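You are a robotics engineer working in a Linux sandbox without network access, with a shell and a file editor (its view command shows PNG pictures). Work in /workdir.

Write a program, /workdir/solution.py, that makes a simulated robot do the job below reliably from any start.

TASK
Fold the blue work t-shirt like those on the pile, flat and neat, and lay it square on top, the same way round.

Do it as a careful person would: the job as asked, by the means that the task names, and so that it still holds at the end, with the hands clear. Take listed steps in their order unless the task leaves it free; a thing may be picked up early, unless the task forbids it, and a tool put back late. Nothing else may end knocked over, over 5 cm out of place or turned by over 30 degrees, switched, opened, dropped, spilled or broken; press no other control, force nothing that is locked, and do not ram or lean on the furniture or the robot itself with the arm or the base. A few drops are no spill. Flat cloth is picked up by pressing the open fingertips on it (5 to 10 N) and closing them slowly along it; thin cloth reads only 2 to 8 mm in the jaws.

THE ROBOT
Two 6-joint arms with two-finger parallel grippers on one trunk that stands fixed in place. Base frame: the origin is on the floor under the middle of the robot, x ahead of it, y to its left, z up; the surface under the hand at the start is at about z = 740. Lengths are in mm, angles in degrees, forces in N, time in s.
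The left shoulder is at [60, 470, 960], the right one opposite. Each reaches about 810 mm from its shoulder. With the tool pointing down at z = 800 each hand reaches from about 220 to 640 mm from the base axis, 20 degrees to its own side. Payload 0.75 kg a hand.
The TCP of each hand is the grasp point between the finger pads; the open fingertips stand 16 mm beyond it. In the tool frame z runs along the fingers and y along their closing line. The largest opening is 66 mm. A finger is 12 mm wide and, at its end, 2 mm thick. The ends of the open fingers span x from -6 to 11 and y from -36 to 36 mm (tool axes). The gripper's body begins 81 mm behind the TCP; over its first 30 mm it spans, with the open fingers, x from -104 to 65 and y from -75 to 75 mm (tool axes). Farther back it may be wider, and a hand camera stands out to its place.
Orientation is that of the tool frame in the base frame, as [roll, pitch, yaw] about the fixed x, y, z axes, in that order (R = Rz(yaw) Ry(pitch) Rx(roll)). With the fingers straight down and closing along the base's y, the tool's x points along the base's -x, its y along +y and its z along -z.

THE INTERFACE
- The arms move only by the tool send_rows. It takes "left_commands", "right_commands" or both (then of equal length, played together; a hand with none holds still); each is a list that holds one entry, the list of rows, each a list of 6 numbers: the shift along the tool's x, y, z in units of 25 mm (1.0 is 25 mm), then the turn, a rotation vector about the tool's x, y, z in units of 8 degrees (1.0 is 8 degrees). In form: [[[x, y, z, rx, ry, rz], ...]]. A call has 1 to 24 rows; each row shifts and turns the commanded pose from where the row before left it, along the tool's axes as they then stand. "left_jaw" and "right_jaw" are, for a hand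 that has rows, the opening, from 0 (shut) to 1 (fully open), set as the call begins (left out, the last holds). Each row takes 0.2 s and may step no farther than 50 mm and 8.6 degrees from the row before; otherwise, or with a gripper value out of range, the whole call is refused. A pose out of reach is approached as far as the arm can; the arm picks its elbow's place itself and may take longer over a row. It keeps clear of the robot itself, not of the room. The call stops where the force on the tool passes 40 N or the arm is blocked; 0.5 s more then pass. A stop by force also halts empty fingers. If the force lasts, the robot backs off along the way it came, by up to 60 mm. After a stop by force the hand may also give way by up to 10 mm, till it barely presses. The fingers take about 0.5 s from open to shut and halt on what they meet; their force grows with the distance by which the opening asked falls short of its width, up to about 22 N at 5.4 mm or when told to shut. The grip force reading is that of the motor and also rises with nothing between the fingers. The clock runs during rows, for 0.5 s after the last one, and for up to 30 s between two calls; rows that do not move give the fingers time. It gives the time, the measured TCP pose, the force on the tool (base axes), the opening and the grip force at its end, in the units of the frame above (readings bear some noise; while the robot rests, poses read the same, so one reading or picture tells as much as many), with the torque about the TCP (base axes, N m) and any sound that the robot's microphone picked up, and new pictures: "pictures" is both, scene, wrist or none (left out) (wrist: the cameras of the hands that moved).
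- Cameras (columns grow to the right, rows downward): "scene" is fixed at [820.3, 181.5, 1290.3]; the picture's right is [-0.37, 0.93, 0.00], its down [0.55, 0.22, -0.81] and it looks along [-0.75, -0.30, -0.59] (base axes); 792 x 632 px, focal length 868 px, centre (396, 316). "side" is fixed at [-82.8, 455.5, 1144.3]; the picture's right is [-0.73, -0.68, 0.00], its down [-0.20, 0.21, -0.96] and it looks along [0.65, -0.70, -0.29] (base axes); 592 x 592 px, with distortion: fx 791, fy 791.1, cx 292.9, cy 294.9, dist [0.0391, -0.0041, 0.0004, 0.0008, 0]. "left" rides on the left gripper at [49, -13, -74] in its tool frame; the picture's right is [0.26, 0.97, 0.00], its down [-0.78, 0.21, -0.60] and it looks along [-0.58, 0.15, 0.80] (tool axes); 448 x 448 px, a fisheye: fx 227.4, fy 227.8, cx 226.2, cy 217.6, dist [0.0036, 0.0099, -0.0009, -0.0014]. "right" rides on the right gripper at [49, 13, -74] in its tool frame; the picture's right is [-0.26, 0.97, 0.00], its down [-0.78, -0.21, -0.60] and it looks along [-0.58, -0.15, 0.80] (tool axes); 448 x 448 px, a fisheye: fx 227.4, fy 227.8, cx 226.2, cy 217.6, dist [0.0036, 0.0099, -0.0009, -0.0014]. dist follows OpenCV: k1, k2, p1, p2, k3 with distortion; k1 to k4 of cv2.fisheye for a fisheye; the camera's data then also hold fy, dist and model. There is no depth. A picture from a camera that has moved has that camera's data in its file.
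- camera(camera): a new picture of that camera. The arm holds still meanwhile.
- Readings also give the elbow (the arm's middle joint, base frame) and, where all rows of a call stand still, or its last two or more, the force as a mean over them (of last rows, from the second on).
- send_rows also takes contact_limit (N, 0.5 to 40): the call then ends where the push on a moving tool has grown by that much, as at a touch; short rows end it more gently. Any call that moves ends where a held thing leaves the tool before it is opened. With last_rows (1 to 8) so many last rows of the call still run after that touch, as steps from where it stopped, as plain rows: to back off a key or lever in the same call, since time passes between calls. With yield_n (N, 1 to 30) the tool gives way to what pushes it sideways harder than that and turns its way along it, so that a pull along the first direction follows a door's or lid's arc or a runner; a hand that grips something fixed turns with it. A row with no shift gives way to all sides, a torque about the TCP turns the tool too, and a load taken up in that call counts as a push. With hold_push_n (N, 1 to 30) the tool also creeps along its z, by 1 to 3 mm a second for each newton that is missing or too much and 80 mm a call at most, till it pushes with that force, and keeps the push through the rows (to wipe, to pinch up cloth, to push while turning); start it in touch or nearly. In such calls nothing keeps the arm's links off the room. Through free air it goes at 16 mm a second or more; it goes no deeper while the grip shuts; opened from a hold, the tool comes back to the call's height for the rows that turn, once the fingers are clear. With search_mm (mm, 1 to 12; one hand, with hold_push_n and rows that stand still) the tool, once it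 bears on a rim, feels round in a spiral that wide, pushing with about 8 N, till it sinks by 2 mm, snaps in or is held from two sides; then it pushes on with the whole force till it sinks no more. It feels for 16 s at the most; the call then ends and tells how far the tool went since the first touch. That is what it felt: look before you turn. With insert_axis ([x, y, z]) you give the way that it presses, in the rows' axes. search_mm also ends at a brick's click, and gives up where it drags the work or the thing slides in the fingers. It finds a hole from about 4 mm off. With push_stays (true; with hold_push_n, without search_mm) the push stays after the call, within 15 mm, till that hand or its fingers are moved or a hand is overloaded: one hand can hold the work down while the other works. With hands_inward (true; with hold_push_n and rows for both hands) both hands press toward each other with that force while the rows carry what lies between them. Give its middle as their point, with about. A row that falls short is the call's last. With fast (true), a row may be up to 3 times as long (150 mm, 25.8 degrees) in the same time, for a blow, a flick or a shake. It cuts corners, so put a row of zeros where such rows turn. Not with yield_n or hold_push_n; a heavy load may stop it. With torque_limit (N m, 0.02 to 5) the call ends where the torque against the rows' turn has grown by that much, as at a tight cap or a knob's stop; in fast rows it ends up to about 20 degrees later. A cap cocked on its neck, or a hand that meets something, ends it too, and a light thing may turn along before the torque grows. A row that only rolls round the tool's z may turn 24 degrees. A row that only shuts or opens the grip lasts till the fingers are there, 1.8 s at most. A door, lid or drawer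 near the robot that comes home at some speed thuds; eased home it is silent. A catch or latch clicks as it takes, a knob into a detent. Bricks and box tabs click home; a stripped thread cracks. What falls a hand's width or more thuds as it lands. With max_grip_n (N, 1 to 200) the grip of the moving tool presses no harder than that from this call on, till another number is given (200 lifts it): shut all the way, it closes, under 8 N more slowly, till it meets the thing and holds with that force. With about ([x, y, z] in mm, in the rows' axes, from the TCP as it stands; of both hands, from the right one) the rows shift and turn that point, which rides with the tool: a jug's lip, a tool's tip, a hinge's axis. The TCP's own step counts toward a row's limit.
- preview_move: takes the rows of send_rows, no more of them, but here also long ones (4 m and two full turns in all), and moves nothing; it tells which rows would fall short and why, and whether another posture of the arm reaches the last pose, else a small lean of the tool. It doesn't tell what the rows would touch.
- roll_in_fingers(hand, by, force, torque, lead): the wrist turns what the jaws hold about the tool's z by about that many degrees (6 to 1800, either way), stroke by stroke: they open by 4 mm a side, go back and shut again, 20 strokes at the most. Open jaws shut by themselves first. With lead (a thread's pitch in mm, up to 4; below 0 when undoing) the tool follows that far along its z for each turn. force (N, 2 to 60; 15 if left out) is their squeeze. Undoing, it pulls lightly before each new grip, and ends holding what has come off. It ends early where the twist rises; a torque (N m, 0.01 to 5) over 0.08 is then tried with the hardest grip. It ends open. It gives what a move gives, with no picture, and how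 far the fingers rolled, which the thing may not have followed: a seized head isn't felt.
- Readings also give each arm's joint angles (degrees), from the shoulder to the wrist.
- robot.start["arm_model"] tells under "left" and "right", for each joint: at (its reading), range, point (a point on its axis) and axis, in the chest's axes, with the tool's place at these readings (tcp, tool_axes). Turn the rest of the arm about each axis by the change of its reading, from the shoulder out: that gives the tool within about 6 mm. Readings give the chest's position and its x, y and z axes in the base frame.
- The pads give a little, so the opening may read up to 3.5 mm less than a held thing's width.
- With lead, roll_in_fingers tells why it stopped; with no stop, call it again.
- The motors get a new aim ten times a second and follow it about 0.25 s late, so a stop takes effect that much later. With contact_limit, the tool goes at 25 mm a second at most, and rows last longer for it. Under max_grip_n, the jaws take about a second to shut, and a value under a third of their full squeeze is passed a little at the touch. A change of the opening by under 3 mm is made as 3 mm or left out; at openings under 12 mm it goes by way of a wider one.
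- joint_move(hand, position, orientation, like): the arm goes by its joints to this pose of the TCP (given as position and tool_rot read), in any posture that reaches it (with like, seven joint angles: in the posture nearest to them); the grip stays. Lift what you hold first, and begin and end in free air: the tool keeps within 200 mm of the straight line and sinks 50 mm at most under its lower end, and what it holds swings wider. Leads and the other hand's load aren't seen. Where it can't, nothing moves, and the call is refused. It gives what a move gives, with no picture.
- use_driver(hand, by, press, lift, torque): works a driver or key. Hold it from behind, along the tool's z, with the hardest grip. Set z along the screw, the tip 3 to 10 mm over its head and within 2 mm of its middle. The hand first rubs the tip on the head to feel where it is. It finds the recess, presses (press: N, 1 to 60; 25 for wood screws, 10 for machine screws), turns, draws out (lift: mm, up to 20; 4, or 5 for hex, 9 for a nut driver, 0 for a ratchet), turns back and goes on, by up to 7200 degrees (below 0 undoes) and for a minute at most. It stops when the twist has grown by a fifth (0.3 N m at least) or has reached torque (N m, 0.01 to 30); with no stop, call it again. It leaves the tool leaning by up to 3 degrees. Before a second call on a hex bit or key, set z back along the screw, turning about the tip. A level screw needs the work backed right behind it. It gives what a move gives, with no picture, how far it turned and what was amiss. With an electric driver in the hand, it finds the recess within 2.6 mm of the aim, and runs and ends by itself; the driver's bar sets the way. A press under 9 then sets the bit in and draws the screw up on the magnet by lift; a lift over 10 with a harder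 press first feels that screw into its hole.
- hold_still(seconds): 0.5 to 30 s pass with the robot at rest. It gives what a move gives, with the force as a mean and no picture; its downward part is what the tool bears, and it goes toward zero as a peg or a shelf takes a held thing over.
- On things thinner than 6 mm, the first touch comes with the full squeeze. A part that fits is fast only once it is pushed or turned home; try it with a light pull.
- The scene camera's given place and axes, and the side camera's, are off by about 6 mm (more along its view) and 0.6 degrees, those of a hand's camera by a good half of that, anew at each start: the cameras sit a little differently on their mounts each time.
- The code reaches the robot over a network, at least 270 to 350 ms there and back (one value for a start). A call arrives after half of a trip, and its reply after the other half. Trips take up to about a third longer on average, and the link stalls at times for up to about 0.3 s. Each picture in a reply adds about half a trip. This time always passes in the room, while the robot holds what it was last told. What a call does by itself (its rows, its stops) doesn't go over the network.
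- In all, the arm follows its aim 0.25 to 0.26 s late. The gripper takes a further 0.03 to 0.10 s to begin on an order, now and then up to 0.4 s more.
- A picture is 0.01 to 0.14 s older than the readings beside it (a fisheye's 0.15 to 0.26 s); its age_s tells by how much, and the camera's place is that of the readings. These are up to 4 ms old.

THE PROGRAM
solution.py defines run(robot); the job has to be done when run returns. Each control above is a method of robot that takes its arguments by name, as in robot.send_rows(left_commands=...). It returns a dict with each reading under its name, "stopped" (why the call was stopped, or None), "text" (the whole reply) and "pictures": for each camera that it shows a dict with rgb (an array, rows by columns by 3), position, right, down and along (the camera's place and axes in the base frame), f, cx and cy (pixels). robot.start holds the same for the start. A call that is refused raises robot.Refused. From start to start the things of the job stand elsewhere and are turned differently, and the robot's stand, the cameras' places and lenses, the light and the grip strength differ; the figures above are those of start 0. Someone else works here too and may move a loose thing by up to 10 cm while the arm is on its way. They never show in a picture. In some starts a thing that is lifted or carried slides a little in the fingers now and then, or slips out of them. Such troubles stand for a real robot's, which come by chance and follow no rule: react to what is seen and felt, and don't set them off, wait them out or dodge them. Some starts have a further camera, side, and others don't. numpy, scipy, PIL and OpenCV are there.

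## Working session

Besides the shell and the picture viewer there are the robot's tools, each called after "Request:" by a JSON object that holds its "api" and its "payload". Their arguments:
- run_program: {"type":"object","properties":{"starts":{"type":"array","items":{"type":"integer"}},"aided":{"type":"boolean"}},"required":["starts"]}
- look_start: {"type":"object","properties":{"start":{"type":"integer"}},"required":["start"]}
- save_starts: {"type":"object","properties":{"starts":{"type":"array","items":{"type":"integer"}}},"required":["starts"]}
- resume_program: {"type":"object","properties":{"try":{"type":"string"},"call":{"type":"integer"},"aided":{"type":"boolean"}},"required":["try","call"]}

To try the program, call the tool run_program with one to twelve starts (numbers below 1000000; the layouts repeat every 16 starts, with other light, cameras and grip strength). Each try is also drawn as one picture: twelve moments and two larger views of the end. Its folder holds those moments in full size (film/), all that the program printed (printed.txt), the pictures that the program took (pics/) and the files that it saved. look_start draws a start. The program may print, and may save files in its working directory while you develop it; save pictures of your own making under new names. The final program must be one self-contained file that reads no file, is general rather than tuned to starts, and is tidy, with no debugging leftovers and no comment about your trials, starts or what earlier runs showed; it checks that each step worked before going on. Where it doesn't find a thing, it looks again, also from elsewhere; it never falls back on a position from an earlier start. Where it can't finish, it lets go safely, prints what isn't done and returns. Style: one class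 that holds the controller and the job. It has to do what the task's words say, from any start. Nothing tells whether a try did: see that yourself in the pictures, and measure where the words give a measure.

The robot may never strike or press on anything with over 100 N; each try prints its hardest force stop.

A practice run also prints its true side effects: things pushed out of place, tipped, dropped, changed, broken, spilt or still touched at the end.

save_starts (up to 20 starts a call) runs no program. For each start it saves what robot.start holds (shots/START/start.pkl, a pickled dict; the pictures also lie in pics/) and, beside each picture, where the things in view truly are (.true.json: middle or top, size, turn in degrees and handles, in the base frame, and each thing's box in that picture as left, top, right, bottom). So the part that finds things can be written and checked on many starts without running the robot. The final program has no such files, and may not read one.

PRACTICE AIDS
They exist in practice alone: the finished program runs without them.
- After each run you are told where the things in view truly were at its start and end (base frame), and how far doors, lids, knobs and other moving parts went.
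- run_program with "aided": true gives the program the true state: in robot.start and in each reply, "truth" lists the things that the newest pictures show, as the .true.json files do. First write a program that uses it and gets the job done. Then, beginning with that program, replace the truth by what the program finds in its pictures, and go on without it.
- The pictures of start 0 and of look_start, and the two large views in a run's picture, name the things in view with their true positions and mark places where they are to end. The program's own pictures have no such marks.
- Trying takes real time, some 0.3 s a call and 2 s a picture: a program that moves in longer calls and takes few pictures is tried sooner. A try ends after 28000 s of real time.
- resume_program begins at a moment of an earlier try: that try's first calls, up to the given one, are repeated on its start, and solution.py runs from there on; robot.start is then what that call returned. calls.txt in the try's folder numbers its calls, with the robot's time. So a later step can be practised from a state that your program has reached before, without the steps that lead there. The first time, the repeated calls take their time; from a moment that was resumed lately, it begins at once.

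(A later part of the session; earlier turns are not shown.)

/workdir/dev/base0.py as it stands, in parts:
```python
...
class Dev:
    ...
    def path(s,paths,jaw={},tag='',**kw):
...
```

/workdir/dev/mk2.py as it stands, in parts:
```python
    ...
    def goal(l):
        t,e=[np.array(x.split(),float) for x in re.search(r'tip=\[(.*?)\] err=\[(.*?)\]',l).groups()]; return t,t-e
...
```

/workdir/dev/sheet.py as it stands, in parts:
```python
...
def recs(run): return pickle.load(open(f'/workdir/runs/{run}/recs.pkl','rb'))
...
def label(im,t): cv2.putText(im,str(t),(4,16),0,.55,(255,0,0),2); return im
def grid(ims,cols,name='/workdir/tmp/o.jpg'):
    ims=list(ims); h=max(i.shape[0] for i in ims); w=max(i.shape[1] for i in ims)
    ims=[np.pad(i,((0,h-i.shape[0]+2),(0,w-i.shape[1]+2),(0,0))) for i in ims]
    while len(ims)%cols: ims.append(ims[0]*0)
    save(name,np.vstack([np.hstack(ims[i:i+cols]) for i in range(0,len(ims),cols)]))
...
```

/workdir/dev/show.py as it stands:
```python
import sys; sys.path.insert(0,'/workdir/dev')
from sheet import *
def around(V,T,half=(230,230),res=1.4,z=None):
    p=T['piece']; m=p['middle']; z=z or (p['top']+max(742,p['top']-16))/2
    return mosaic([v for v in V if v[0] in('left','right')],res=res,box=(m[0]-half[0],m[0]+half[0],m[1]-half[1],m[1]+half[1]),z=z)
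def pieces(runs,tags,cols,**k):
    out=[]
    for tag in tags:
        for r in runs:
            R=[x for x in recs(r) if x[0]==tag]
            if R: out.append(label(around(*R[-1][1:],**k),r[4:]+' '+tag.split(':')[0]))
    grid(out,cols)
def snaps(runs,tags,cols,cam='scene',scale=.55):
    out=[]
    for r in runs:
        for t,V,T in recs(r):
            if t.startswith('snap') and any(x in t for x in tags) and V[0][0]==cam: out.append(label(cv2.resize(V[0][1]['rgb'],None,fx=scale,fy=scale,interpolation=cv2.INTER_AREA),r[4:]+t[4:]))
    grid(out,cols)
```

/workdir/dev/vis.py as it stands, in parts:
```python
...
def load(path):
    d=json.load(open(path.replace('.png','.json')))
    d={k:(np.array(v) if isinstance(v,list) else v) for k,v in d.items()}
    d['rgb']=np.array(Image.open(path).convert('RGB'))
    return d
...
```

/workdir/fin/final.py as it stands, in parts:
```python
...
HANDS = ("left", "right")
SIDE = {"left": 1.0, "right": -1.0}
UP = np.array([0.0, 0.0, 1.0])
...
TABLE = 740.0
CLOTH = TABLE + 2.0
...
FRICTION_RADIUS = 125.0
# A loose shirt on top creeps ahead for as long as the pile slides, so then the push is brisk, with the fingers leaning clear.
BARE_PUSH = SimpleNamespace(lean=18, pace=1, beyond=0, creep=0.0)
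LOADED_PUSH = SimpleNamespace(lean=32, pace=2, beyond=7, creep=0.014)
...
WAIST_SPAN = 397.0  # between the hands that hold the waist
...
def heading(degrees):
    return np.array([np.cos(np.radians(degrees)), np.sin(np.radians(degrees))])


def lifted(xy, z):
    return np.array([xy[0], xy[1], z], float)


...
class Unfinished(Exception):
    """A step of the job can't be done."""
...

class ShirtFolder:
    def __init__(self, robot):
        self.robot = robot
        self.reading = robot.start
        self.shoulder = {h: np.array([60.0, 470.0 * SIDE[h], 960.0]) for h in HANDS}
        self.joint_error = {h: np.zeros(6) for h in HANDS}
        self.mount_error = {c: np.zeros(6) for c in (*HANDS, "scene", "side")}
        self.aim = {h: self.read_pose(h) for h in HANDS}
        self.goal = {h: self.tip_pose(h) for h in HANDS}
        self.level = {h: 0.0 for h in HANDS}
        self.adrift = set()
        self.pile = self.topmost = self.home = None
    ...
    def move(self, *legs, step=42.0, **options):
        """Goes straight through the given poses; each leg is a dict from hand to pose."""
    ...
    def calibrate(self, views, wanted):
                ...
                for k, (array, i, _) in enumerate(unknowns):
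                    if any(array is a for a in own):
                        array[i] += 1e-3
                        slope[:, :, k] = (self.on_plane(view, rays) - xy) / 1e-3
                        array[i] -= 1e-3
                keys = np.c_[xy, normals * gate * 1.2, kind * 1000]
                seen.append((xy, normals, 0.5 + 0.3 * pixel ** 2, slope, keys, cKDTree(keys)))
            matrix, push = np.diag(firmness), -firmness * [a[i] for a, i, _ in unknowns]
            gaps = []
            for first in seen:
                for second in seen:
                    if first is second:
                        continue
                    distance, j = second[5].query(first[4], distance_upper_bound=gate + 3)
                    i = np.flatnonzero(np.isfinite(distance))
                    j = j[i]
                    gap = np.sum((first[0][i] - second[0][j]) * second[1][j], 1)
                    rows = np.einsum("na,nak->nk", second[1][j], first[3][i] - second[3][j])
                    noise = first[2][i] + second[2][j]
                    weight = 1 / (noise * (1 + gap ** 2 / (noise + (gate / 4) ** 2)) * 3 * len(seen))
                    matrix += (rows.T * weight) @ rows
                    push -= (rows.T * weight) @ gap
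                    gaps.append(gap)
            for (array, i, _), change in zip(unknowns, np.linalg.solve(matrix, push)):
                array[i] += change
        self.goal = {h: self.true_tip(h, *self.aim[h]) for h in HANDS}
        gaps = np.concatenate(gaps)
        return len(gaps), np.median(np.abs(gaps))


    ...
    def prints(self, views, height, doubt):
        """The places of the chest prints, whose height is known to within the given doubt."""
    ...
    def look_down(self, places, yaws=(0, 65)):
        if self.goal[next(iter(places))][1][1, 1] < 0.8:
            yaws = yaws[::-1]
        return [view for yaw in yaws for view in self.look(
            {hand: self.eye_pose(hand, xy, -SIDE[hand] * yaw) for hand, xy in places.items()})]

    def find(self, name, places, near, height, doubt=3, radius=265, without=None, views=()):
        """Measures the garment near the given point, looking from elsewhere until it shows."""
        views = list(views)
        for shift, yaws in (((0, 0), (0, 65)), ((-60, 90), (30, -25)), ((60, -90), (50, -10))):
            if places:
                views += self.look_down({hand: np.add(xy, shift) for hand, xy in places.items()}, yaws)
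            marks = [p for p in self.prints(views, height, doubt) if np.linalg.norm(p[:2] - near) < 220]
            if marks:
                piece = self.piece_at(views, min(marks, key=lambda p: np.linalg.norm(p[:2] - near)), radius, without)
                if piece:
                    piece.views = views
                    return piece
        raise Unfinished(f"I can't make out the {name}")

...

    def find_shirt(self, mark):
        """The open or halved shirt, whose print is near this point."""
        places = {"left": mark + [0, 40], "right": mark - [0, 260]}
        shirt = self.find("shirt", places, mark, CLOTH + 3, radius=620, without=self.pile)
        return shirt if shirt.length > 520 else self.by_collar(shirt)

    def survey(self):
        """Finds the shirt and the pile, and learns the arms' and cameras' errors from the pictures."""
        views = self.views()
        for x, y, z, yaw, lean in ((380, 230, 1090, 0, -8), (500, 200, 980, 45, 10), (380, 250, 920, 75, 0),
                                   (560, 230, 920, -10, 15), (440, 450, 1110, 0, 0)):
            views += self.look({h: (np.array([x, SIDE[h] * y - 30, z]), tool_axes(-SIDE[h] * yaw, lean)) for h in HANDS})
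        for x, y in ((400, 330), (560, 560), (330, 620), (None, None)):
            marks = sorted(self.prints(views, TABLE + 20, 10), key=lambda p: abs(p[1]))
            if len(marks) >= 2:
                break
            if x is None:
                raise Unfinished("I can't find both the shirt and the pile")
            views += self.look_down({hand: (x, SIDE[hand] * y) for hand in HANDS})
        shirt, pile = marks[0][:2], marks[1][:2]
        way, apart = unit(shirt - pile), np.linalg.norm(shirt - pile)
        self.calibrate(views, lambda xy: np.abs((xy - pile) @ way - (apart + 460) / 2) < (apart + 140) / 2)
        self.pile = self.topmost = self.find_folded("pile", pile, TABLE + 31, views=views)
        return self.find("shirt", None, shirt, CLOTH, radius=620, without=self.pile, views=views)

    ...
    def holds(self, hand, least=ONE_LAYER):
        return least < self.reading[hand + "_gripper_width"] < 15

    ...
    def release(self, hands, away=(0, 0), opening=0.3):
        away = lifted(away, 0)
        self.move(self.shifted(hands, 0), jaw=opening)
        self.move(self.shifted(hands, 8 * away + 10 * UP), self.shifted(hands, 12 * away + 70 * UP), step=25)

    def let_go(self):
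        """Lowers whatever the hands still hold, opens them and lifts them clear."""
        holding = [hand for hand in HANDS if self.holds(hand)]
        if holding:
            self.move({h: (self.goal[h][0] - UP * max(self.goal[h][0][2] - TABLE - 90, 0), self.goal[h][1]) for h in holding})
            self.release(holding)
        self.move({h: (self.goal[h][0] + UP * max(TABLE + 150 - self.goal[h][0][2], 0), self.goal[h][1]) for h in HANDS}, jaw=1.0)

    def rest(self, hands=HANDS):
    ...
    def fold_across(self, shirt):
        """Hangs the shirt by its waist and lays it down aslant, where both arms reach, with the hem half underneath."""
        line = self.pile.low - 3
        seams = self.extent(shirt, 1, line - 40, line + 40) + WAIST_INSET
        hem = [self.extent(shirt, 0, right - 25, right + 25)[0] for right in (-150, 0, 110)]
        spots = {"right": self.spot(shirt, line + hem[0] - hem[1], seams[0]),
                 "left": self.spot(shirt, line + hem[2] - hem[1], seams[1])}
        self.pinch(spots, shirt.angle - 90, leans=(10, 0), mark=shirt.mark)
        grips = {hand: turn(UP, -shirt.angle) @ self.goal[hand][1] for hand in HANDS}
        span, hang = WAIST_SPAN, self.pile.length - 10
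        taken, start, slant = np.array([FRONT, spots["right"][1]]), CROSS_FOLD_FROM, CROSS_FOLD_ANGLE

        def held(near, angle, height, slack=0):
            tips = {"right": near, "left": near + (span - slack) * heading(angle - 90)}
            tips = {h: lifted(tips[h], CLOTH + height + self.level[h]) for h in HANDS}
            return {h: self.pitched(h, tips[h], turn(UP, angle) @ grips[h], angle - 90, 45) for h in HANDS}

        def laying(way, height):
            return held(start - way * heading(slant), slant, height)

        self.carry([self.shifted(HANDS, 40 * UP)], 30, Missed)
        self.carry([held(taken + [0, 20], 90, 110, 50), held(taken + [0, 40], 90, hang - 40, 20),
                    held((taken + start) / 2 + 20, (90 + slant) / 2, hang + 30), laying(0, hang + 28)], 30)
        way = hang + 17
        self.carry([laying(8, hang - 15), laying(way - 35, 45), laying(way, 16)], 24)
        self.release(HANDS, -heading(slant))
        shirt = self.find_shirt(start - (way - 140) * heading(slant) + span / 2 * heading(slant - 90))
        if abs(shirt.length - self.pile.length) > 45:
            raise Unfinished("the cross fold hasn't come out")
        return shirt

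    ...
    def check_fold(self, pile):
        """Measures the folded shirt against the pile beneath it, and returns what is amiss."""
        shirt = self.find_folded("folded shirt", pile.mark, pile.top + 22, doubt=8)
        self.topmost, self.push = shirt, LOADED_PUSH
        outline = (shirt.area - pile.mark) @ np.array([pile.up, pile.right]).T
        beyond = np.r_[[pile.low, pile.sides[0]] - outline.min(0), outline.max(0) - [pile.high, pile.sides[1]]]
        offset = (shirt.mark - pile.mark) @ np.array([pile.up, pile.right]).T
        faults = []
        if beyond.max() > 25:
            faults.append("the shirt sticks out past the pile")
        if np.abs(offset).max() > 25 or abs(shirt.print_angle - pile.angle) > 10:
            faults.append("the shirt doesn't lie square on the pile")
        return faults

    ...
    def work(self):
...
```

```bash
cd /workdir && cat > /tmp/e.py <<'EOF'
import sys; sys.path.insert(0,'/workdir/dev')
from show import *
out=[]
for k in sys.argv[2:]:
    R=[x for x in recs(sys.argv[1]+'_start'+k) if x[0].startswith(('check_fold','put_pile_back','slide_pile'))]
    out.append(label(around(*R[-1][1:],half=(230,200),res=1.1),k))
grid(out,4)
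EOF
python3 /tmp/e.py 030 0 1 4 10 2 5 6 13 3 7 12 8; ls runs/029_start43/pics | tail -8; cat runs/029_start43/pics/137_right.json 2>/dev/null | head -50
```

```text
127_right.json
127_right.png
128_right.json
128_right.png
134_right.json
134_right.png
136_right.json
136_right.png
```

View /workdir/tmp/o.jpg

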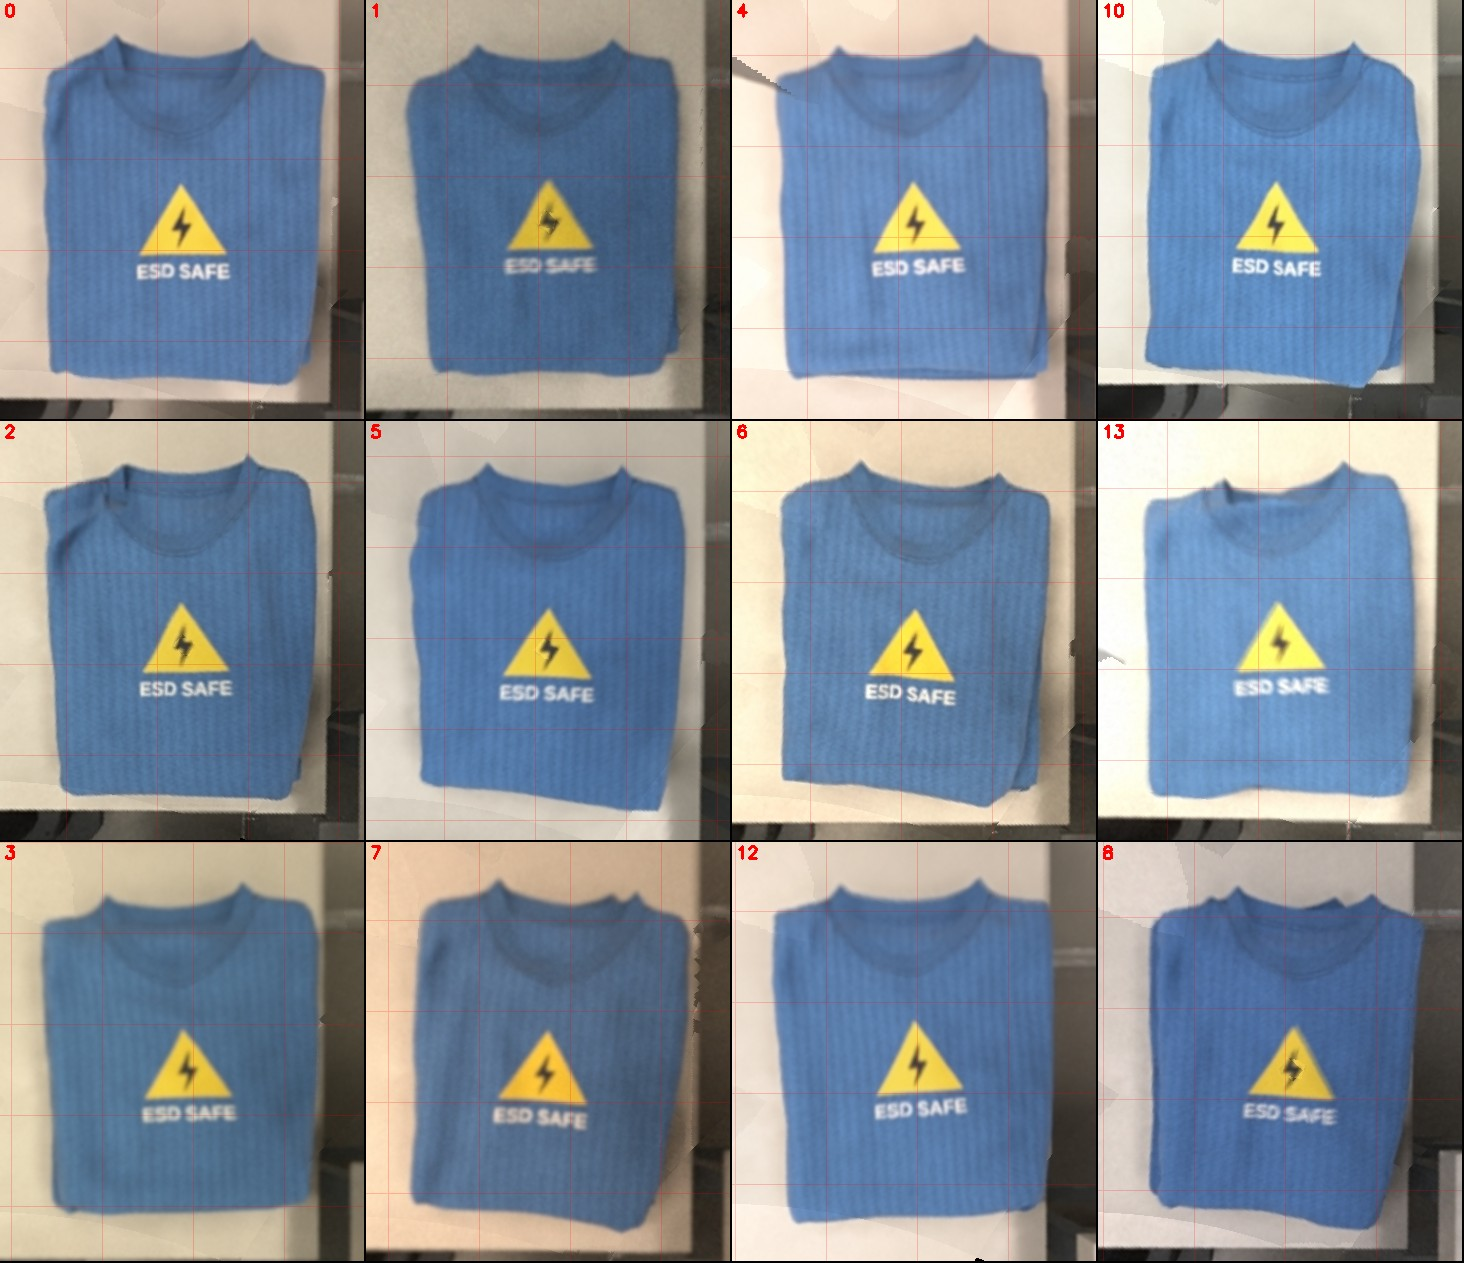

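```bash
cd /workdir && python3 - <<'EOF'
s=open('fin/final.py').read()
def rep(a,b):
    global s
    assert s.count(a)==1,(a,s.count(a)); s=s.replace(a,b)
rep('''            gaps = []
''','')
rep('''                    gaps.append(gap)
''','')
rep('''        gaps = np.concatenate(gaps)
        return len(gaps), np.median(np.abs(gaps))
''','')
rep('''without=None, views=()):
        """Measures the garment near the given point, looking from elsewhere until it shows."""
''','''without=None, views=(), look=True):
        """Measures the garment near the given point, looking from elsewhere until it shows.

        Without look, the given views are first tried alone.
        """
''')
rep('''            if places:
                views += self.look_down({hand: np.add(xy, shift) for hand, xy in places.items()}, yaws)
''','''            if look:
                views += self.look_down({hand: np.add(xy, shift) for hand, xy in places.items()}, yaws)
            look = True
''')
rep('''                    piece.views = views
''','')
rep('def find_shirt(self, mark):','def find_shirt(self, mark, height=CLOTH + 3, **options):')
rep('mark, CLOTH + 3, radius=620, without=self.pile)','mark, height, radius=620, without=self.pile, **options)')
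rep('return self.find("shirt", None, shirt, CLOTH, radius=620, without=self.pile, views=views)','return self.find_shirt(shirt, CLOTH, views=views, look=False)')
rep('''        for x, y in ((400, 330), (560, 560), (330, 620), (None, None)):
            marks = sorted(self.prints(views, TABLE + 20, 10), key=lambda p: abs(p[1]))
            if len(marks) >= 2:
                break
            if x is None:
                raise Unfinished("I can't find both the shirt and the pile")
            views += self.look_down({hand: (x, SIDE[hand] * y) for hand in HANDS})
        shirt, pile = marks[0][:2], marks[1][:2]
''','''        elsewhere = [(400, 330), (560, 560), (330, 620)]
        while len(marks := self.prints(views, TABLE + 20, 10)) < 2:
            if not elsewhere:
                raise Unfinished("I can't find both the shirt and the pile")
            x, y = elsewhere.pop(0)
            views += self.look_down({hand: (x, SIDE[hand] * y) for hand in HANDS})
        shirt, pile = sorted((mark[:2] for mark in marks), key=lambda xy: abs(xy[1]))[:2]
''')
rep('''        holding = [hand for hand in HANDS if self.holds(hand)]
        if holding:
            self.move({h: (self.goal[h][0] - UP * max(self.goal[h][0][2] - TABLE - 90, 0), self.goal[h][1]) for h in holding})
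            self.release(holding)
        self.move({h: (self.goal[h][0] + UP * max(TABLE + 150 - self.goal[h][0][2], 0), self.goal[h][1]) for h in HANDS}, jaw=1.0)
''','''
        def between_heights(hands, low, high):
            return {h: (lifted(tip, np.clip(tip[2], low, high)), axes) for h, (tip, axes) in self.goal.items() if h in hands}

        holding = [hand for hand in HANDS if self.holds(hand)]
        if holding:
            self.move(between_heights(holding, 0, TABLE + 90))
            self.release(holding)
        self.move(between_heights(HANDS, TABLE + 150, np.inf), jaw=1.0)
''')
rep('''        span, hang = WAIST_SPAN, self.pile.length - 10
''','''        hang = self.pile.length - 10
''')
rep('near + (span - slack) * heading','near + (WAIST_SPAN - slack) * heading')
rep('+ span / 2 * heading(slant - 90)','+ WAIST_SPAN / 2 * heading(slant - 90)')
rep('''# A loose shirt on top creeps ahead for as long as the pile slides, so then the push is brisk, with the fingers leaning clear.
''','''# A loose shirt on top creeps ahead for as long as the pile slides, so that push is brisk and the shirt is laid with an
# allowance (creep, a share of the way). The fingers lean clear of it and aim a little beyond, as they trail their command.
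''')
rep('''class ShirtFolder:
''','''class ShirtFolder:
    """The controller of both arms, and the job."""

''')
rep('''        """Measures the folded shirt against the pile beneath it, and returns what is amiss."""''','''        """Measures the folded shirt against its place on the pile, and returns what is amiss."""''')
open('fin/final.py','w').write(s)
EOF
cat > dev/devm.py <<'EOF'
import traceback
class Dev(ShirtFolder):
    def stack_names(s): return '/'.join([f.name for f in traceback.extract_stack() if f.name in ('draw_within_reach','draw_aside','fold_across','fold_sides')])
def run(robot):
    d=Dev(robot); d.work(); print(d.pile.middle.round(),d.home.middle.round()); d.let_go()
    d.reading=dict(d.reading,left_gripper_width=4); d.let_go(); print(d.goal['left'][0])
EOF
cat fin/final.py dev/devm.py > solution.py; python3 dev/fakef.py 0 1 13 10; cp fin/final.py solution.py; python3 -m pyflakes solution.py 2>&1 | head; awk 'length>128{print FILENAME": "FNR": "length}' solution.py; grep -n -i -E "open\(|pickle|truth|print\(" solution.py; md5sum solution.py
```

```text
The shirt lies folded on the pile.
[ 443. -538.] [ 443. -531.]
[380. 380. 900.]
calls 111 clock 287
The shirt lies folded on the pile.
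[ 467. -631.] [ 468. -624.]
[380. 380. 900.]
calls 105 clock 276
The shirt lies folded on the pile.
[ 441. -444.] [ 443. -438.]
[380. 380. 900.]
calls 93 clock 244
The shirt lies folded on the pile.
[ 435. -483.] [ 435. -478.]
[380. 380. 900.]
calls 92 clock 234
python3.13: No module named pyflakes
958:        print("Not done: " + "; ".join(faults) if faults else "The shirt lies folded on the pile.")
3bb0b1dfe71e4c3a0bebd78c6dcd3b89  solution.py
```

Request:
{"api": "run_program", "payload": {"starts": [60,61,62,63,64,65,66,67,68,69,70,71], "aided": false}}

```text
start 60: the program ran to its end; ended at 303 s after 111 calls; force stops 0; side effects: none; picture: runs/031_start60/film.png
truly, at the start (base frame, mm): blue work t-shirt middle [438.0, 56.0, 744.0], its own corners (two of the hem, then the upper outer ends) [[238.0, -314.0, 742.0], [605.0, -301.0, 742.0], [694.0, 250.0, 742.0], [211.0, 228.0, 658.0]], the middle of its top edge [445.0, 366.0, 742.0], 78% lying open
truly, at the end (base frame, mm): blue work t-shirt middle [534.0, -484.0, 790.0], its own corners (two of the hem, then the upper outer ends) [[668.0, -431.0, 781.0], [655.0, -509.0, 784.0], [591.0, -455.0, 780.0], [589.0, -519.0, 793.0]], the middle of its top edge [719.0, -477.0, 781.0], 30% lying open; folded blue t-shirt middle [551.0, -482.0, 769.0], turned -85.0 degrees; folded blue t-shirt middle [543.0, -480.0, 750.0], turned -87.0 degrees
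The shirt lies folded on the pile.

start 61: the program ran to its end; ended at 237 s after 84 calls; force stops 0; side effects: none; picture: runs/031_start61/film.png
truly, at the start (base frame, mm): blue work t-shirt middle [438.0, 106.0, 744.0], its own corners (two of the hem, then the upper outer ends) [[238.0, -264.0, 742.0], [605.0, -252.0, 742.0], [695.0, 300.0, 742.0], [211.0, 278.0, 658.0]], the middle of its top edge [445.0, 416.0, 742.0], 78% lying open; folded blue t-shirt middle [447.0, -428.0, 769.0], turned -88.0 degrees; folded blue t-shirt middle [441.0, -423.0, 750.0], turned -91.0 degrees
truly, at the end (base frame, mm): blue work t-shirt middle [427.0, -423.0, 791.0], its own corners (two of the hem, then the upper outer ends) [[556.0, -375.0, 781.0], [548.0, -440.0, 789.0], [495.0, -390.0, 780.0], [498.0, -458.0, 797.0]], the middle of its top edge [614.0, -419.0, 781.0], 29% lying open; folded blue t-shirt middle [447.0, -427.0, 769.0], turned -88.0 degrees; folded blue t-shirt middle [441.0, -427.0, 750.0], turned -90.0 degrees
The shirt lies folded on the pile.

start 62: the program ran to its end; ended at 294 s after 105 calls; force stops 0; side effects: none; picture: runs/031_start62/film.png
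truly, at the start (base frame, mm): blue work t-shirt middle [438.0, -44.0, 744.0], its own corners (two of the hem, then the upper outer ends) [[238.0, -414.0, 742.0], [605.0, -402.0, 742.0], [695.0, 150.0, 742.0], [211.0, 128.0, 658.0]], the middle of its top edge [445.0, 266.0, 742.0], 78% lying open; folded blue t-shirt middle [444.0, -588.0, 769.0], turned -86.0 degrees; folded blue t-shirt middle [438.0, -583.0, 750.0], turned -89.0 degrees
truly, at the end (base frame, mm): blue work t-shirt middle [437.0, -584.0, 791.0], its own corners (two of the hem, then the upper outer ends) [[592.0, -523.0, 781.0], [574.0, -598.0, 781.0], [490.0, -538.0, 780.0], [500.0, -619.0, 795.0]], the middle of its top edge [614.0, -573.0, 781.0], 28% lying open; folded blue t-shirt middle [451.0, -581.0, 769.0], turned -85.0 degrees; folded blue t-shirt middle [447.0, -578.0, 750.0], turned -87.0 degrees
The shirt lies folded on the pile.

start 63: the program ran to its end; ended at 283 s after 110 calls; force stops 0; side effects: none; picture: runs/031_start63/film.png
truly, at the start (base frame, mm): blue work t-shirt middle [438.0, 6.0, 744.0], its own corners (two of the hem, then the upper outer ends) [[238.0, -364.0, 742.0], [605.0, -351.0, 742.0], [694.0, 200.0, 742.0], [211.0, 178.0, 658.0]], the middle of its top edge [445.0, 316.0, 742.0], 78% lying open
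truly, at the end (base frame, mm): blue work t-shirt middle [469.0, -529.0, 790.0], its own corners (two of the hem, then the upper outer ends) [[608.0, -490.0, 781.0], [586.0, -562.0, 790.0], [529.0, -493.0, 780.0], [533.0, -570.0, 790.0]], the middle of its top edge [655.0, -533.0, 782.0], 30% lying open; folded blue t-shirt middle [486.0, -530.0, 769.0], turned -89.0 degrees; folded blue t-shirt middle [479.0, -532.0, 750.0], turned -90.0 degrees
The shirt lies folded on the pile.

start 64: the program ran to its end; ended at 288 s after 104 calls; force stops 0; side effects: none; picture: runs/031_start64/film.png
truly, at the start (base frame, mm): blue work t-shirt middle [438.0, 6.0, 744.0], its own corners (two of the hem, then the upper outer ends) [[238.0, -364.0, 742.0], [605.0, -352.0, 742.0], [695.0, 200.0, 742.0], [211.0, 178.0, 658.0]], the middle of its top edge [445.0, 316.0, 742.0], 78% lying open; folded blue t-shirt middle [447.0, -536.0, 769.0], turned -88.0 degrees; folded blue t-shirt middle [440.0, -530.0, 750.0], turned -91.0 degrees
truly, at the end (base frame, mm): blue work t-shirt middle [438.0, -532.0, 790.0], its own corners (two of the hem, then the upper outer ends) [[588.0, -489.0, 781.0], [579.0, -564.0, 780.0], [493.0, -486.0, 780.0], [507.0, -578.0, 789.0]], the middle of its top edge [614.0, -537.0, 781.0], 28% lying open; folded blue t-shirt middle [450.0, -531.0, 769.0], turned -90.0 degrees; folded blue t-shirt middle [444.0, -530.0, 750.0], turned -91.0 degrees
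The shirt lies folded on the pile.

start 65: the program ran to its end; ended at 335 s after 119 calls; force stops 0; side effects: none; picture: runs/031_start65/film.png
truly, at the start (base frame, mm): blue work t-shirt middle [438.0, -94.0, 744.0], its own corners (two of the hem, then the upper outer ends) [[238.0, -464.0, 742.0], [605.0, -451.0, 742.0], [694.0, 100.0, 742.0], [211.0, 78.0, 658.0]], the middle of its top edge [445.0, 216.0, 742.0], 78% lying open; folded blue t-shirt middle [466.0, -627.0, 769.0], turned -87.0 degrees; folded blue t-shirt middle [460.0, -621.0, 750.0], turned -90.0 degrees
truly, at the end (base frame, mm): blue work t-shirt middle [449.0, -624.0, 790.0], its own corners (two of the hem, then the upper outer ends) [[580.0, -571.0, 781.0], [586.0, -656.0, 781.0], [510.0, -576.0, 780.0], [508.0, -663.0, 789.0]], the middle of its top edge [626.0, -620.0, 781.0], 29% lying open; folded blue t-shirt middle [464.0, -624.0, 769.0], turned -88.0 degrees; folded blue t-shirt middle [458.0, -619.0, 750.0], turned -90.0 degrees
The shirt lies folded on the pile.

start 66: the program ran to its end; ended at 299 s after 112 calls; force stops 0; side effects: none; picture: runs/031_start66/film.png
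truly, at the start (base frame, mm): blue work t-shirt middle [438.0, 6.0, 744.0], its own corners (two of the hem, then the upper outer ends) [[238.0, -364.0, 742.0], [605.0, -352.0, 742.0], [695.0, 200.0, 742.0], [211.0, 178.0, 658.0]], the middle of its top edge [445.0, 316.0, 742.0], 78% lying open; folded blue t-shirt middle [450.0, -526.0, 769.0], turned -87.0 degrees; folded blue t-shirt middle [444.0, -521.0, 750.0], turned -90.0 degrees
truly, at the end (base frame, mm): blue work t-shirt middle [434.0, -526.0, 790.0], its own corners (two of the hem, then the upper outer ends) [[576.0, -454.0, 791.0], [557.0, -557.0, 781.0], [486.0, -502.0, 780.0], [513.0, -557.0, 789.0]], the middle of its top edge [618.0, -520.0, 781.0], 30% lying open; folded blue t-shirt middle [455.0, -525.0, 769.0], turned -86.0 degrees; folded blue t-shirt middle [448.0, -524.0, 750.0], turned -88.0 degrees
The shirt lies folded on the pile.

start 67: the program ran to its end; ended at 327 s after 118 calls; force stops 0; side effects: none; picture: runs/031_start67/film.png
truly, at the start (base frame, mm): blue work t-shirt middle [438.0, -44.0, 744.0], its own corners (two of the hem, then the upper outer ends) [[238.0, -414.0, 742.0], [605.0, -402.0, 742.0], [695.0, 150.0, 742.0], [211.0, 128.0, 658.0]], the middle of its top edge [445.0, 266.0, 742.0], 78% lying open; folded blue t-shirt middle [476.0, -575.0, 769.0], turned -88.0 degrees
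truly, at the end (base frame, mm): blue work t-shirt middle [473.0, -573.0, 791.0], its own corners (two of the hem, then the upper outer ends) [[604.0, -529.0, 781.0], [602.0, -622.0, 781.0], [532.0, -532.0, 780.0], [534.0, -578.0, 801.0]], the middle of its top edge [654.0, -577.0, 781.0], 29% lying open; folded blue t-shirt middle [477.0, -576.0, 769.0], turned -89.0 degrees; folded blue t-shirt middle [471.0, -573.0, 750.0], turned -90.0 degrees
The shirt lies folded on the pile.

start 68: the program ran to its end; ended at 288 s after 105 calls; force stops 0; side effects: none; picture: runs/031_start68/film.png
truly, at the start (base frame, mm): blue work t-shirt middle [438.0, 6.0, 744.0], its own corners (two of the hem, then the upper outer ends) [[238.0, -364.0, 742.0], [605.0, -352.0, 742.0], [695.0, 200.0, 742.0], [211.0, 178.0, 658.0]], the middle of its top edge [445.0, 316.0, 742.0], 78% lying open
truly, at the end (base frame, mm): blue work t-shirt middle [504.0, -537.0, 791.0], its own corners (two of the hem, then the upper outer ends) [[633.0, -499.0, 781.0], [642.0, -573.0, 786.0], [585.0, -496.0, 780.0], [546.0, -571.0, 804.0]], the middle of its top edge [689.0, -541.0, 781.0], 29% lying open; folded blue t-shirt middle [509.0, -541.0, 769.0], turned -90.0 degrees; folded blue t-shirt middle [502.0, -537.0, 750.0], turned -93.0 degrees
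The shirt lies folded on the pile.

start 69: the program ran to its end; ended at 304 s after 112 calls; force stops 0; side effects: none; picture: runs/031_start69/film.png
truly, at the start (base frame, mm): blue work t-shirt middle [438.0, -94.0, 744.0], its own corners (two of the hem, then the upper outer ends) [[238.0, -464.0, 742.0], [605.0, -452.0, 742.0], [695.0, 100.0, 742.0], [211.0, 78.0, 658.0]], the middle of its top edge [445.0, 216.0, 742.0], 78% lying open; folded blue t-shirt middle [516.0, -625.0, 769.0], turned -90.0 degrees; folded blue t-shirt middle [510.0, -619.0, 750.0], turned -92.0 degrees
truly, at the end (base frame, mm): blue work t-shirt middle [499.0, -627.0, 791.0], its own corners (two of the hem, then the upper outer ends) [[651.0, -584.0, 781.0], [604.0, -654.0, 783.0], [552.0, -589.0, 780.0], [565.0, -672.0, 799.0]], the middle of its top edge [680.0, -639.0, 781.0], 28% lying open; folded blue t-shirt middle [516.0, -627.0, 769.0], turned -90.0 degrees; folded blue t-shirt middle [509.0, -626.0, 750.0], turned -91.0 degrees
The shirt lies folded on the pile.

start 70: the program ran to its end; ended at 301 s after 111 calls; force stops 0; side effects: none; picture: runs/031_start70/film.png
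truly, at the start (base frame, mm): blue work t-shirt middle [438.0, -94.0, 744.0], its own corners (two of the hem, then the upper outer ends) [[238.0, -464.0, 742.0], [605.0, -452.0, 742.0], [695.0, 100.0, 742.0], [211.0, 78.0, 658.0]], the middle of its top edge [445.0, 216.0, 742.0], 78% lying open; folded blue t-shirt middle [456.0, -632.0, 769.0], turned -91.0 degrees; folded blue t-shirt middle [450.0, -627.0, 750.0], turned -94.0 degrees
truly, at the end (base frame, mm): blue work t-shirt middle [441.0, -615.0, 791.0], its own corners (two of the hem, then the upper outer ends) [[597.0, -569.0, 781.0], [580.0, -652.0, 780.0], [483.0, -573.0, 780.0], [508.0, -657.0, 789.0]], the middle of its top edge [611.0, -628.0, 781.0], 27% lying open; folded blue t-shirt middle [461.0, -614.0, 769.0], turned -91.0 degrees; folded blue t-shirt middle [455.0, -612.0, 750.0], turned -92.0 degrees
The shirt lies folded on the pile.

start 71: the program ran to its end; ended at 304 s after 106 calls; force stops 0; side effects: none; picture: runs/031_start71/film.png
truly, at the start (base frame, mm): blue work t-shirt middle [438.0, -44.0, 744.0], its own corners (two of the hem, then the upper outer ends) [[238.0, -414.0, 742.0], [605.0, -402.0, 742.0], [695.0, 150.0, 742.0], [211.0, 128.0, 658.0]], the middle of its top edge [445.0, 266.0, 742.0], 78% lying open
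truly, at the end (base frame, mm): blue work t-shirt middle [452.0, -574.0, 792.0], its own corners (two of the hem, then the upper outer ends) [[602.0, -527.0, 781.0], [573.0, -586.0, 781.0], [527.0, -536.0, 781.0], [525.0, -608.0, 802.0]], the middle of its top edge [630.0, -585.0, 781.0], 28% lying open; folded blue t-shirt middle [472.0, -579.0, 769.0], turned -91.0 degrees; folded blue t-shirt middle [464.0, -580.0, 750.0], turned -92.0 degrees
The shirt lies folded on the pile.
```

```bash
cd /workdir && ls runs/031_start60/pics | grep png | tr '\n' ' '; echo; python3 -c "
import json;d=json.load(open('/workdir/runs/031_start60/pics/000_left.json'));print(d)"; cat dev/sheet.py; python3 - <<'EOF'
import pickle,numpy as np
from scipy.spatial.transform import Rotation as R
for n in (0,1,5):
    s=pickle.load(open(f'/workdir/shots/{n}/start.pkl','rb'))
    for h in ('left','right'):
        A=R.from_euler('xyz',s[h+'_tool_rot'],degrees=True).as_matrix(); c=s['pictures'][h]
        print(n,h,(A.T@(np.array(c['position'])-s[h+'_position'])).round(1),(A.T@np.array([c['right'],c['down'],c['along']]).T).round(3).T.tolist())
EOF
```

```text
000_left.png 000_right.png 000_scene.png 000_side.png 001_left.png 001_right.png 002_left.png 002_right.png 004_left.png 004_right.png 005_left.png 005_right.png 007_left.png 007_right.png 008_right.png 010_right.png 013_left.png 027_left.png 027_right.png 029_left.png 029_right.png 030_left.png 030_right.png 049_left.png 049_right.png 051_left.png 051_right.png 052_left.png 052_right.png 069_right.png 071_right.png 078_right.png 079_right.png 085_right.png 087_right.png 093_right.png 094_right.png 120_right.png 122_right.png 128_right.png 129_right.png 135_right.png 136_right.png 142_right.png 143_right.png 
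{'position': [321.1, 181.2, 1085.5], 'right': [-0.2529, 0.9674, 0.0126], 'down': [0.7828, 0.197, 0.5902], 'along': [0.5685, 0.1591, -0.8071], 'f': 227.4, 'cx': 226.2, 'cy': 217.6, 'fy': 227.8, 'dist': [0.0036, 0.0099, -0.0009, -0.0014], 'model': 'fisheye', 'age_s': 0.224}
import sys; sys.path.insert(0,'/workdir/dev')
from vis import *
def recs(run): return pickle.load(open(f'/workdir/runs/{run}/recs.pkl','rb'))
def mosaic(views,res=2.5,box=(170,930,-800,560),z=742,truth=None):
    acc=0; wt=0
    x0,x1,y0,y1=box
    xs=np.arange(x1,x0,-res); ys=np.arange(y1,y0,-res)
    P=np.stack([*np.meshgrid(xs,ys,indexing='ij'),np.full((len(xs),len(ys)),z)],-1)
    for n,c in views:
        u,v,ok=project(c,P); h,w=c['rgb'].shape[:2]
        ok&=(u>2)&(v>2)&(u<w-3)&(v<h-3)
        if c.get('model')=='fisheye': ok&=np.hypot(u-c['cx'],v-c['cy'])<236
        im=cv2.remap(c['rgb'],u.astype('f4'),v.astype('f4'),cv2.INTER_LINEAR).astype('f4')
        dark=((c['rgb'].max(2)<75)&(c['rgb'][...,2].astype(int)-c['rgb'][...,0]<22)).astype('u1'); dark=cv2.dilate(cv2.morphologyEx(dark,cv2.MORPH_OPEN,np.ones((3,3))),np.ones((7,7)))
        dk=cv2.remap(dark,u.astype('f4'),v.astype('f4'),cv2.INTER_NEAREST)
        d=P-c['position']; s=(-d[...,2]/np.linalg.norm(d,axis=-1))**14*(1 if n in('left','right') else .02)*ok*np.where(dk,1e-7,1)
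        acc=acc+im*s[...,None]; wt=wt+s
    im=(acc/(wt[...,None]+1e-30)).astype('u1'); o=im.copy()
    for x in range(200,1000,100): r=int((x1-x)/res); cv2.line(o,(0,r),(len(ys),r),(255,0,0),1)
    for y in range(-800,700,100): q=int((y1-y)/res); cv2.line(o,(q,0),(q,len(xs)),(255,0,0),1+(y==0))
    im=cv2.addWeighted(im,.8,o,.2,0)
    if truth:
        for p in truth['own_corners']+[truth['neck']]: cv2.circle(im,(int((y1-p[1])/res),int((x1-p[0])/res)),3,(255,0,255),-1)
    return im
def label(im,t): cv2.putText(im,str(t),(4,16),0,.55,(255,0,0),2); return im
def grid(ims,cols,name='/workdir/tmp/o.jpg'):
    ims=list(ims); h=max(i.shape[0] for i in ims); w=max(i.shape[1] for i in ims)
    ims=[np.pad(i,((0,h-i.shape[0]+2),(0,w-i.shape[1]+2),(0,0))) for i in ims]
    while len(ims)%cols: ims.append(ims[0]*0)
    save(name,np.vstack([np.hstack(ims[i:i+cols]) for i in range(0,len(ims),cols)]))
def tops(runs,tags,cols=3,**k):
    out=[]
    for r in runs:
        for t,V,T in recs(r):
            if t in tags: out.append(label(mosaic(V,truth=T,**k),r[4:]+' '+t))
    grid(out,cols)
0 left [ 49.  -13.6 -74.8] [[0.256, 0.967, -0.001], [-0.775, 0.205, -0.598], [-0.578, 0.154, 0.801]]
0 right [ 48.3  12.2 -73.6] [[-0.255, 0.967, -0.002], [-0.775, -0.205, -0.598], [-0.579, -0.151, 0.801]]
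1 left [ 48.6 -13.7 -75. ] [[0.256, 0.967, 0.002], [-0.775, 0.206, -0.597], [-0.578, 0.151, 0.802]]
1 right [ 48.3  13.1 -74. ] [[-0.258, 0.966, 0.002], [-0.776, -0.206, -0.597], [-0.576, -0.155, 0.803]]
5 left [ 49.4 -12.9 -75. ] [[0.257, 0.966, -0.0], [-0.777, 0.207, -0.595], [-0.575, 0.153, 0.804]]
5 right [ 48.6  12.2 -73.6] [[-0.255, 0.967, -0.0], [-0.776, -0.205, -0.597], [-0.577, -0.152, 0.802]]
```

```bash
cd /workdir; md5sum solution.py fin/final.py; ls runs | tail -15; ls runs/031_start60 runs/031_start60/pics | head -80; sed -n 1,80p dev/sheet.py; sed -n 1,60p dev/vis.py
```

```text
3bb0b1dfe71e4c3a0bebd78c6dcd3b89  solution.py
3bb0b1dfe71e4c3a0bebd78c6dcd3b89  fin/final.py
030_start6
030_start7
030_start8
031_start60
031_start61
031_start62
031_start63
031_start64
031_start65
031_start66
031_start67
031_start68
031_start69
031_start70
031_start71
runs/031_start60:
calls.txt
film
film.png
pics
printed.txt
solution.py

runs/031_start60/pics:
000_left.json
000_left.png
000_right.json
000_right.png
000_scene.json
000_scene.png
000_side.json
000_side.png
001_left.json
001_left.png
001_right.json
001_right.png
002_left.json
002_left.png
002_right.json
002_right.png
004_left.json
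004_left.png
004_right.json
004_right.png
005_left.json
005_left.png
005_right.json
005_right.png
007_left.json
007_left.png
007_right.json
007_right.png
008_right.json
008_right.png
010_right.json
010_right.png
013_left.json
013_left.png
027_left.json
027_left.png
027_right.json
027_right.png
029_left.json
029_left.png
029_right.json
029_right.png
030_left.json
030_left.png
030_right.json
030_right.png
049_left.json
049_left.png
049_right.json
049_right.png
051_left.json
051_left.png
051_right.json
051_right.png
052_left.json
052_left.png
052_right.json
052_right.png
069_right.json
069_right.png
071_right.json
071_right.png
078_right.json
078_right.png
079_right.json
079_right.png
085_right.json
085_right.png
087_right.json
087_right.png
093_right.json
import sys; sys.path.insert(0,'/workdir/dev')
from vis import *
def recs(run): return pickle.load(open(f'/workdir/runs/{run}/recs.pkl','rb'))
def mosaic(views,res=2.5,box=(170,930,-800,560),z=742,truth=None):
    acc=0; wt=0
    x0,x1,y0,y1=box
    xs=np.arange(x1,x0,-res); ys=np.arange(y1,y0,-res)
    P=np.stack([*np.meshgrid(xs,ys,indexing='ij'),np.full((len(xs),len(ys)),z)],-1)
    for n,c in views:
        u,v,ok=project(c,P); h,w=c['rgb'].shape[:2]
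        ok&=(u>2)&(v>2)&(u<w-3)&(v<h-3)
        if c.get('model')=='fisheye': ok&=np.hypot(u-c['cx'],v-c['cy'])<236
        im=cv2.remap(c['rgb'],u.astype('f4'),v.astype('f4'),cv2.INTER_LINEAR).astype('f4')
        dark=((c['rgb'].max(2)<75)&(c['rgb'][...,2].astype(int)-c['rgb'][...,0]<22)).astype('u1'); dark=cv2.dilate(cv2.morphologyEx(dark,cv2.MORPH_OPEN,np.ones((3,3))),np.ones((7,7)))
        dk=cv2.remap(dark,u.astype('f4'),v.astype('f4'),cv2.INTER_NEAREST)
        d=P-c['position']; s=(-d[...,2]/np.linalg.norm(d,axis=-1))**14*(1 if n in('left','right') else .02)*ok*np.where(dk,1e-7,1)
        acc=acc+im*s[...,None]; wt=wt+s
    im=(acc/(wt[...,None]+1e-30)).astype('u1'); o=im.copy()
    for x in range(200,1000,100): r=int((x1-x)/res); cv2.line(o,(0,r),(len(ys),r),(255,0,0),1)
    for y in range(-800,700,100): q=int((y1-y)/res); cv2.line(o,(q,0),(q,len(xs)),(255,0,0),1+(y==0))
    im=cv2.addWeighted(im,.8,o,.2,0)
    if truth:
        for p in truth['own_corners']+[truth['neck']]: cv2.circle(im,(int((y1-p[1])/res),int((x1-p[0])/res)),3,(255,0,255),-1)
    return im
def label(im,t): cv2.putText(im,str(t),(4,16),0,.55,(255,0,0),2); return im
def grid(ims,cols,name='/workdir/tmp/o.jpg'):
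    ims=list(ims); h=max(i.shape[0] for i in ims); w=max(i.shape[1] for i in ims)
    ims=[np.pad(i,((0,h-i.shape[0]+2),(0,w-i.shape[1]+2),(0,0))) for i in ims]
    while len(ims)%cols: ims.append(ims[0]*0)
    save(name,np.vstack([np.hstack(ims[i:i+cols]) for i in range(0,len(ims),cols)]))
def tops(runs,tags,cols=3,**k):
    out=[]
    for r in runs:
        for t,V,T in recs(r):
            if t in tags: out.append(label(mosaic(V,truth=T,**k),r[4:]+' '+t))
    grid(out,cols)
import numpy as np, cv2, json, pickle, os, glob
from PIL import Image
def load(path):
    d=json.load(open(path.replace('.png','.json')))
    d={k:(np.array(v) if isinstance(v,list) else v) for k,v in d.items()}
    d['rgb']=np.array(Image.open(path).convert('RGB'))
    return d
def project(c,P):
    P=np.asarray(P,float); d=P-c['position']
    x=d@c['right']; y=d@c['down']; z=d@c['along']
    fy=c.get('fy',c['f'])
    if c.get('model')=='fisheye':
        r=np.hypot(x,y)+1e-9; th=np.arctan2(r,z); k=c['dist']
        td=th*(1+k[0]*th**2+k[1]*th**4+k[2]*th**6+k[3]*th**8)
        u=c['cx']+c['f']*td*x/r; v=c['cy']+fy*td*y/r; ok=th<1.15
    else:
        ok=z>1; z=np.where(ok,z,1); a=x/z; b=y/z
        if 'dist' in c and c['dist'] is not None:
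            k1,k2,p1,p2,k3=c['dist']; r2=a*a+b*b; s=1+k1*r2+k2*r2**2+k3*r2**3
            ok=ok&(r2<1)
            a,b=a*s+2*p1*a*b+p2*(r2+2*a*a), b*s+p1*(r2+2*b*b)+2*p2*a*b
        u=c['cx']+c['f']*a; v=c['cy']+fy*b
    return u,v,ok
X0,X1,Y0,Y1=100,950,-900,700
def ortho(c,z=742,res=1.5,grid=True,box=None):
    x0,x1,y0,y1=box or (X0,X1,Y0,Y1)
    xs=np.arange(x1,x0,-res); ys=np.arange(y1,y0,-res)
    P=np.stack([*np.meshgrid(xs,ys,indexing='ij'),np.full((len(xs),len(ys)),z)],-1)
    u,v,ok=project(c,P)
    im=cv2.remap(c['rgb'],np.where(ok,u,-9).astype('f4'),np.where(ok,v,-9).astype('f4'),cv2.INTER_CUBIC)
    if grid:
        o=im.copy()
        for x in range(-1000,1500,100):
            r=int((x1-x)/res); cv2.line(o,(0,r),(len(ys),r),(255,0,0),1); cv2.putText(im,str(x),(2,r-2),0,.4,(255,60,0),1);cv2.putText(o,str(x),(2,r-2),0,.4,(255,60,0),1)
        for y in range(-1000,1500,100):
            q=int((y1-y)/res); cv2.line(o,(q,0),(q,len(xs)),(255,0,0),1); cv2.putText(im,str(y),(q+2,12),0,.4,(255,60,0),1);cv2.putText(o,str(y),(q+2,12),0,.4,(255,60,0),1)
        im=cv2.addWeighted(im,.7,o,.3,0)
    return im
def save(p,im): Image.fromarray(im).save(p,quality=90)
```

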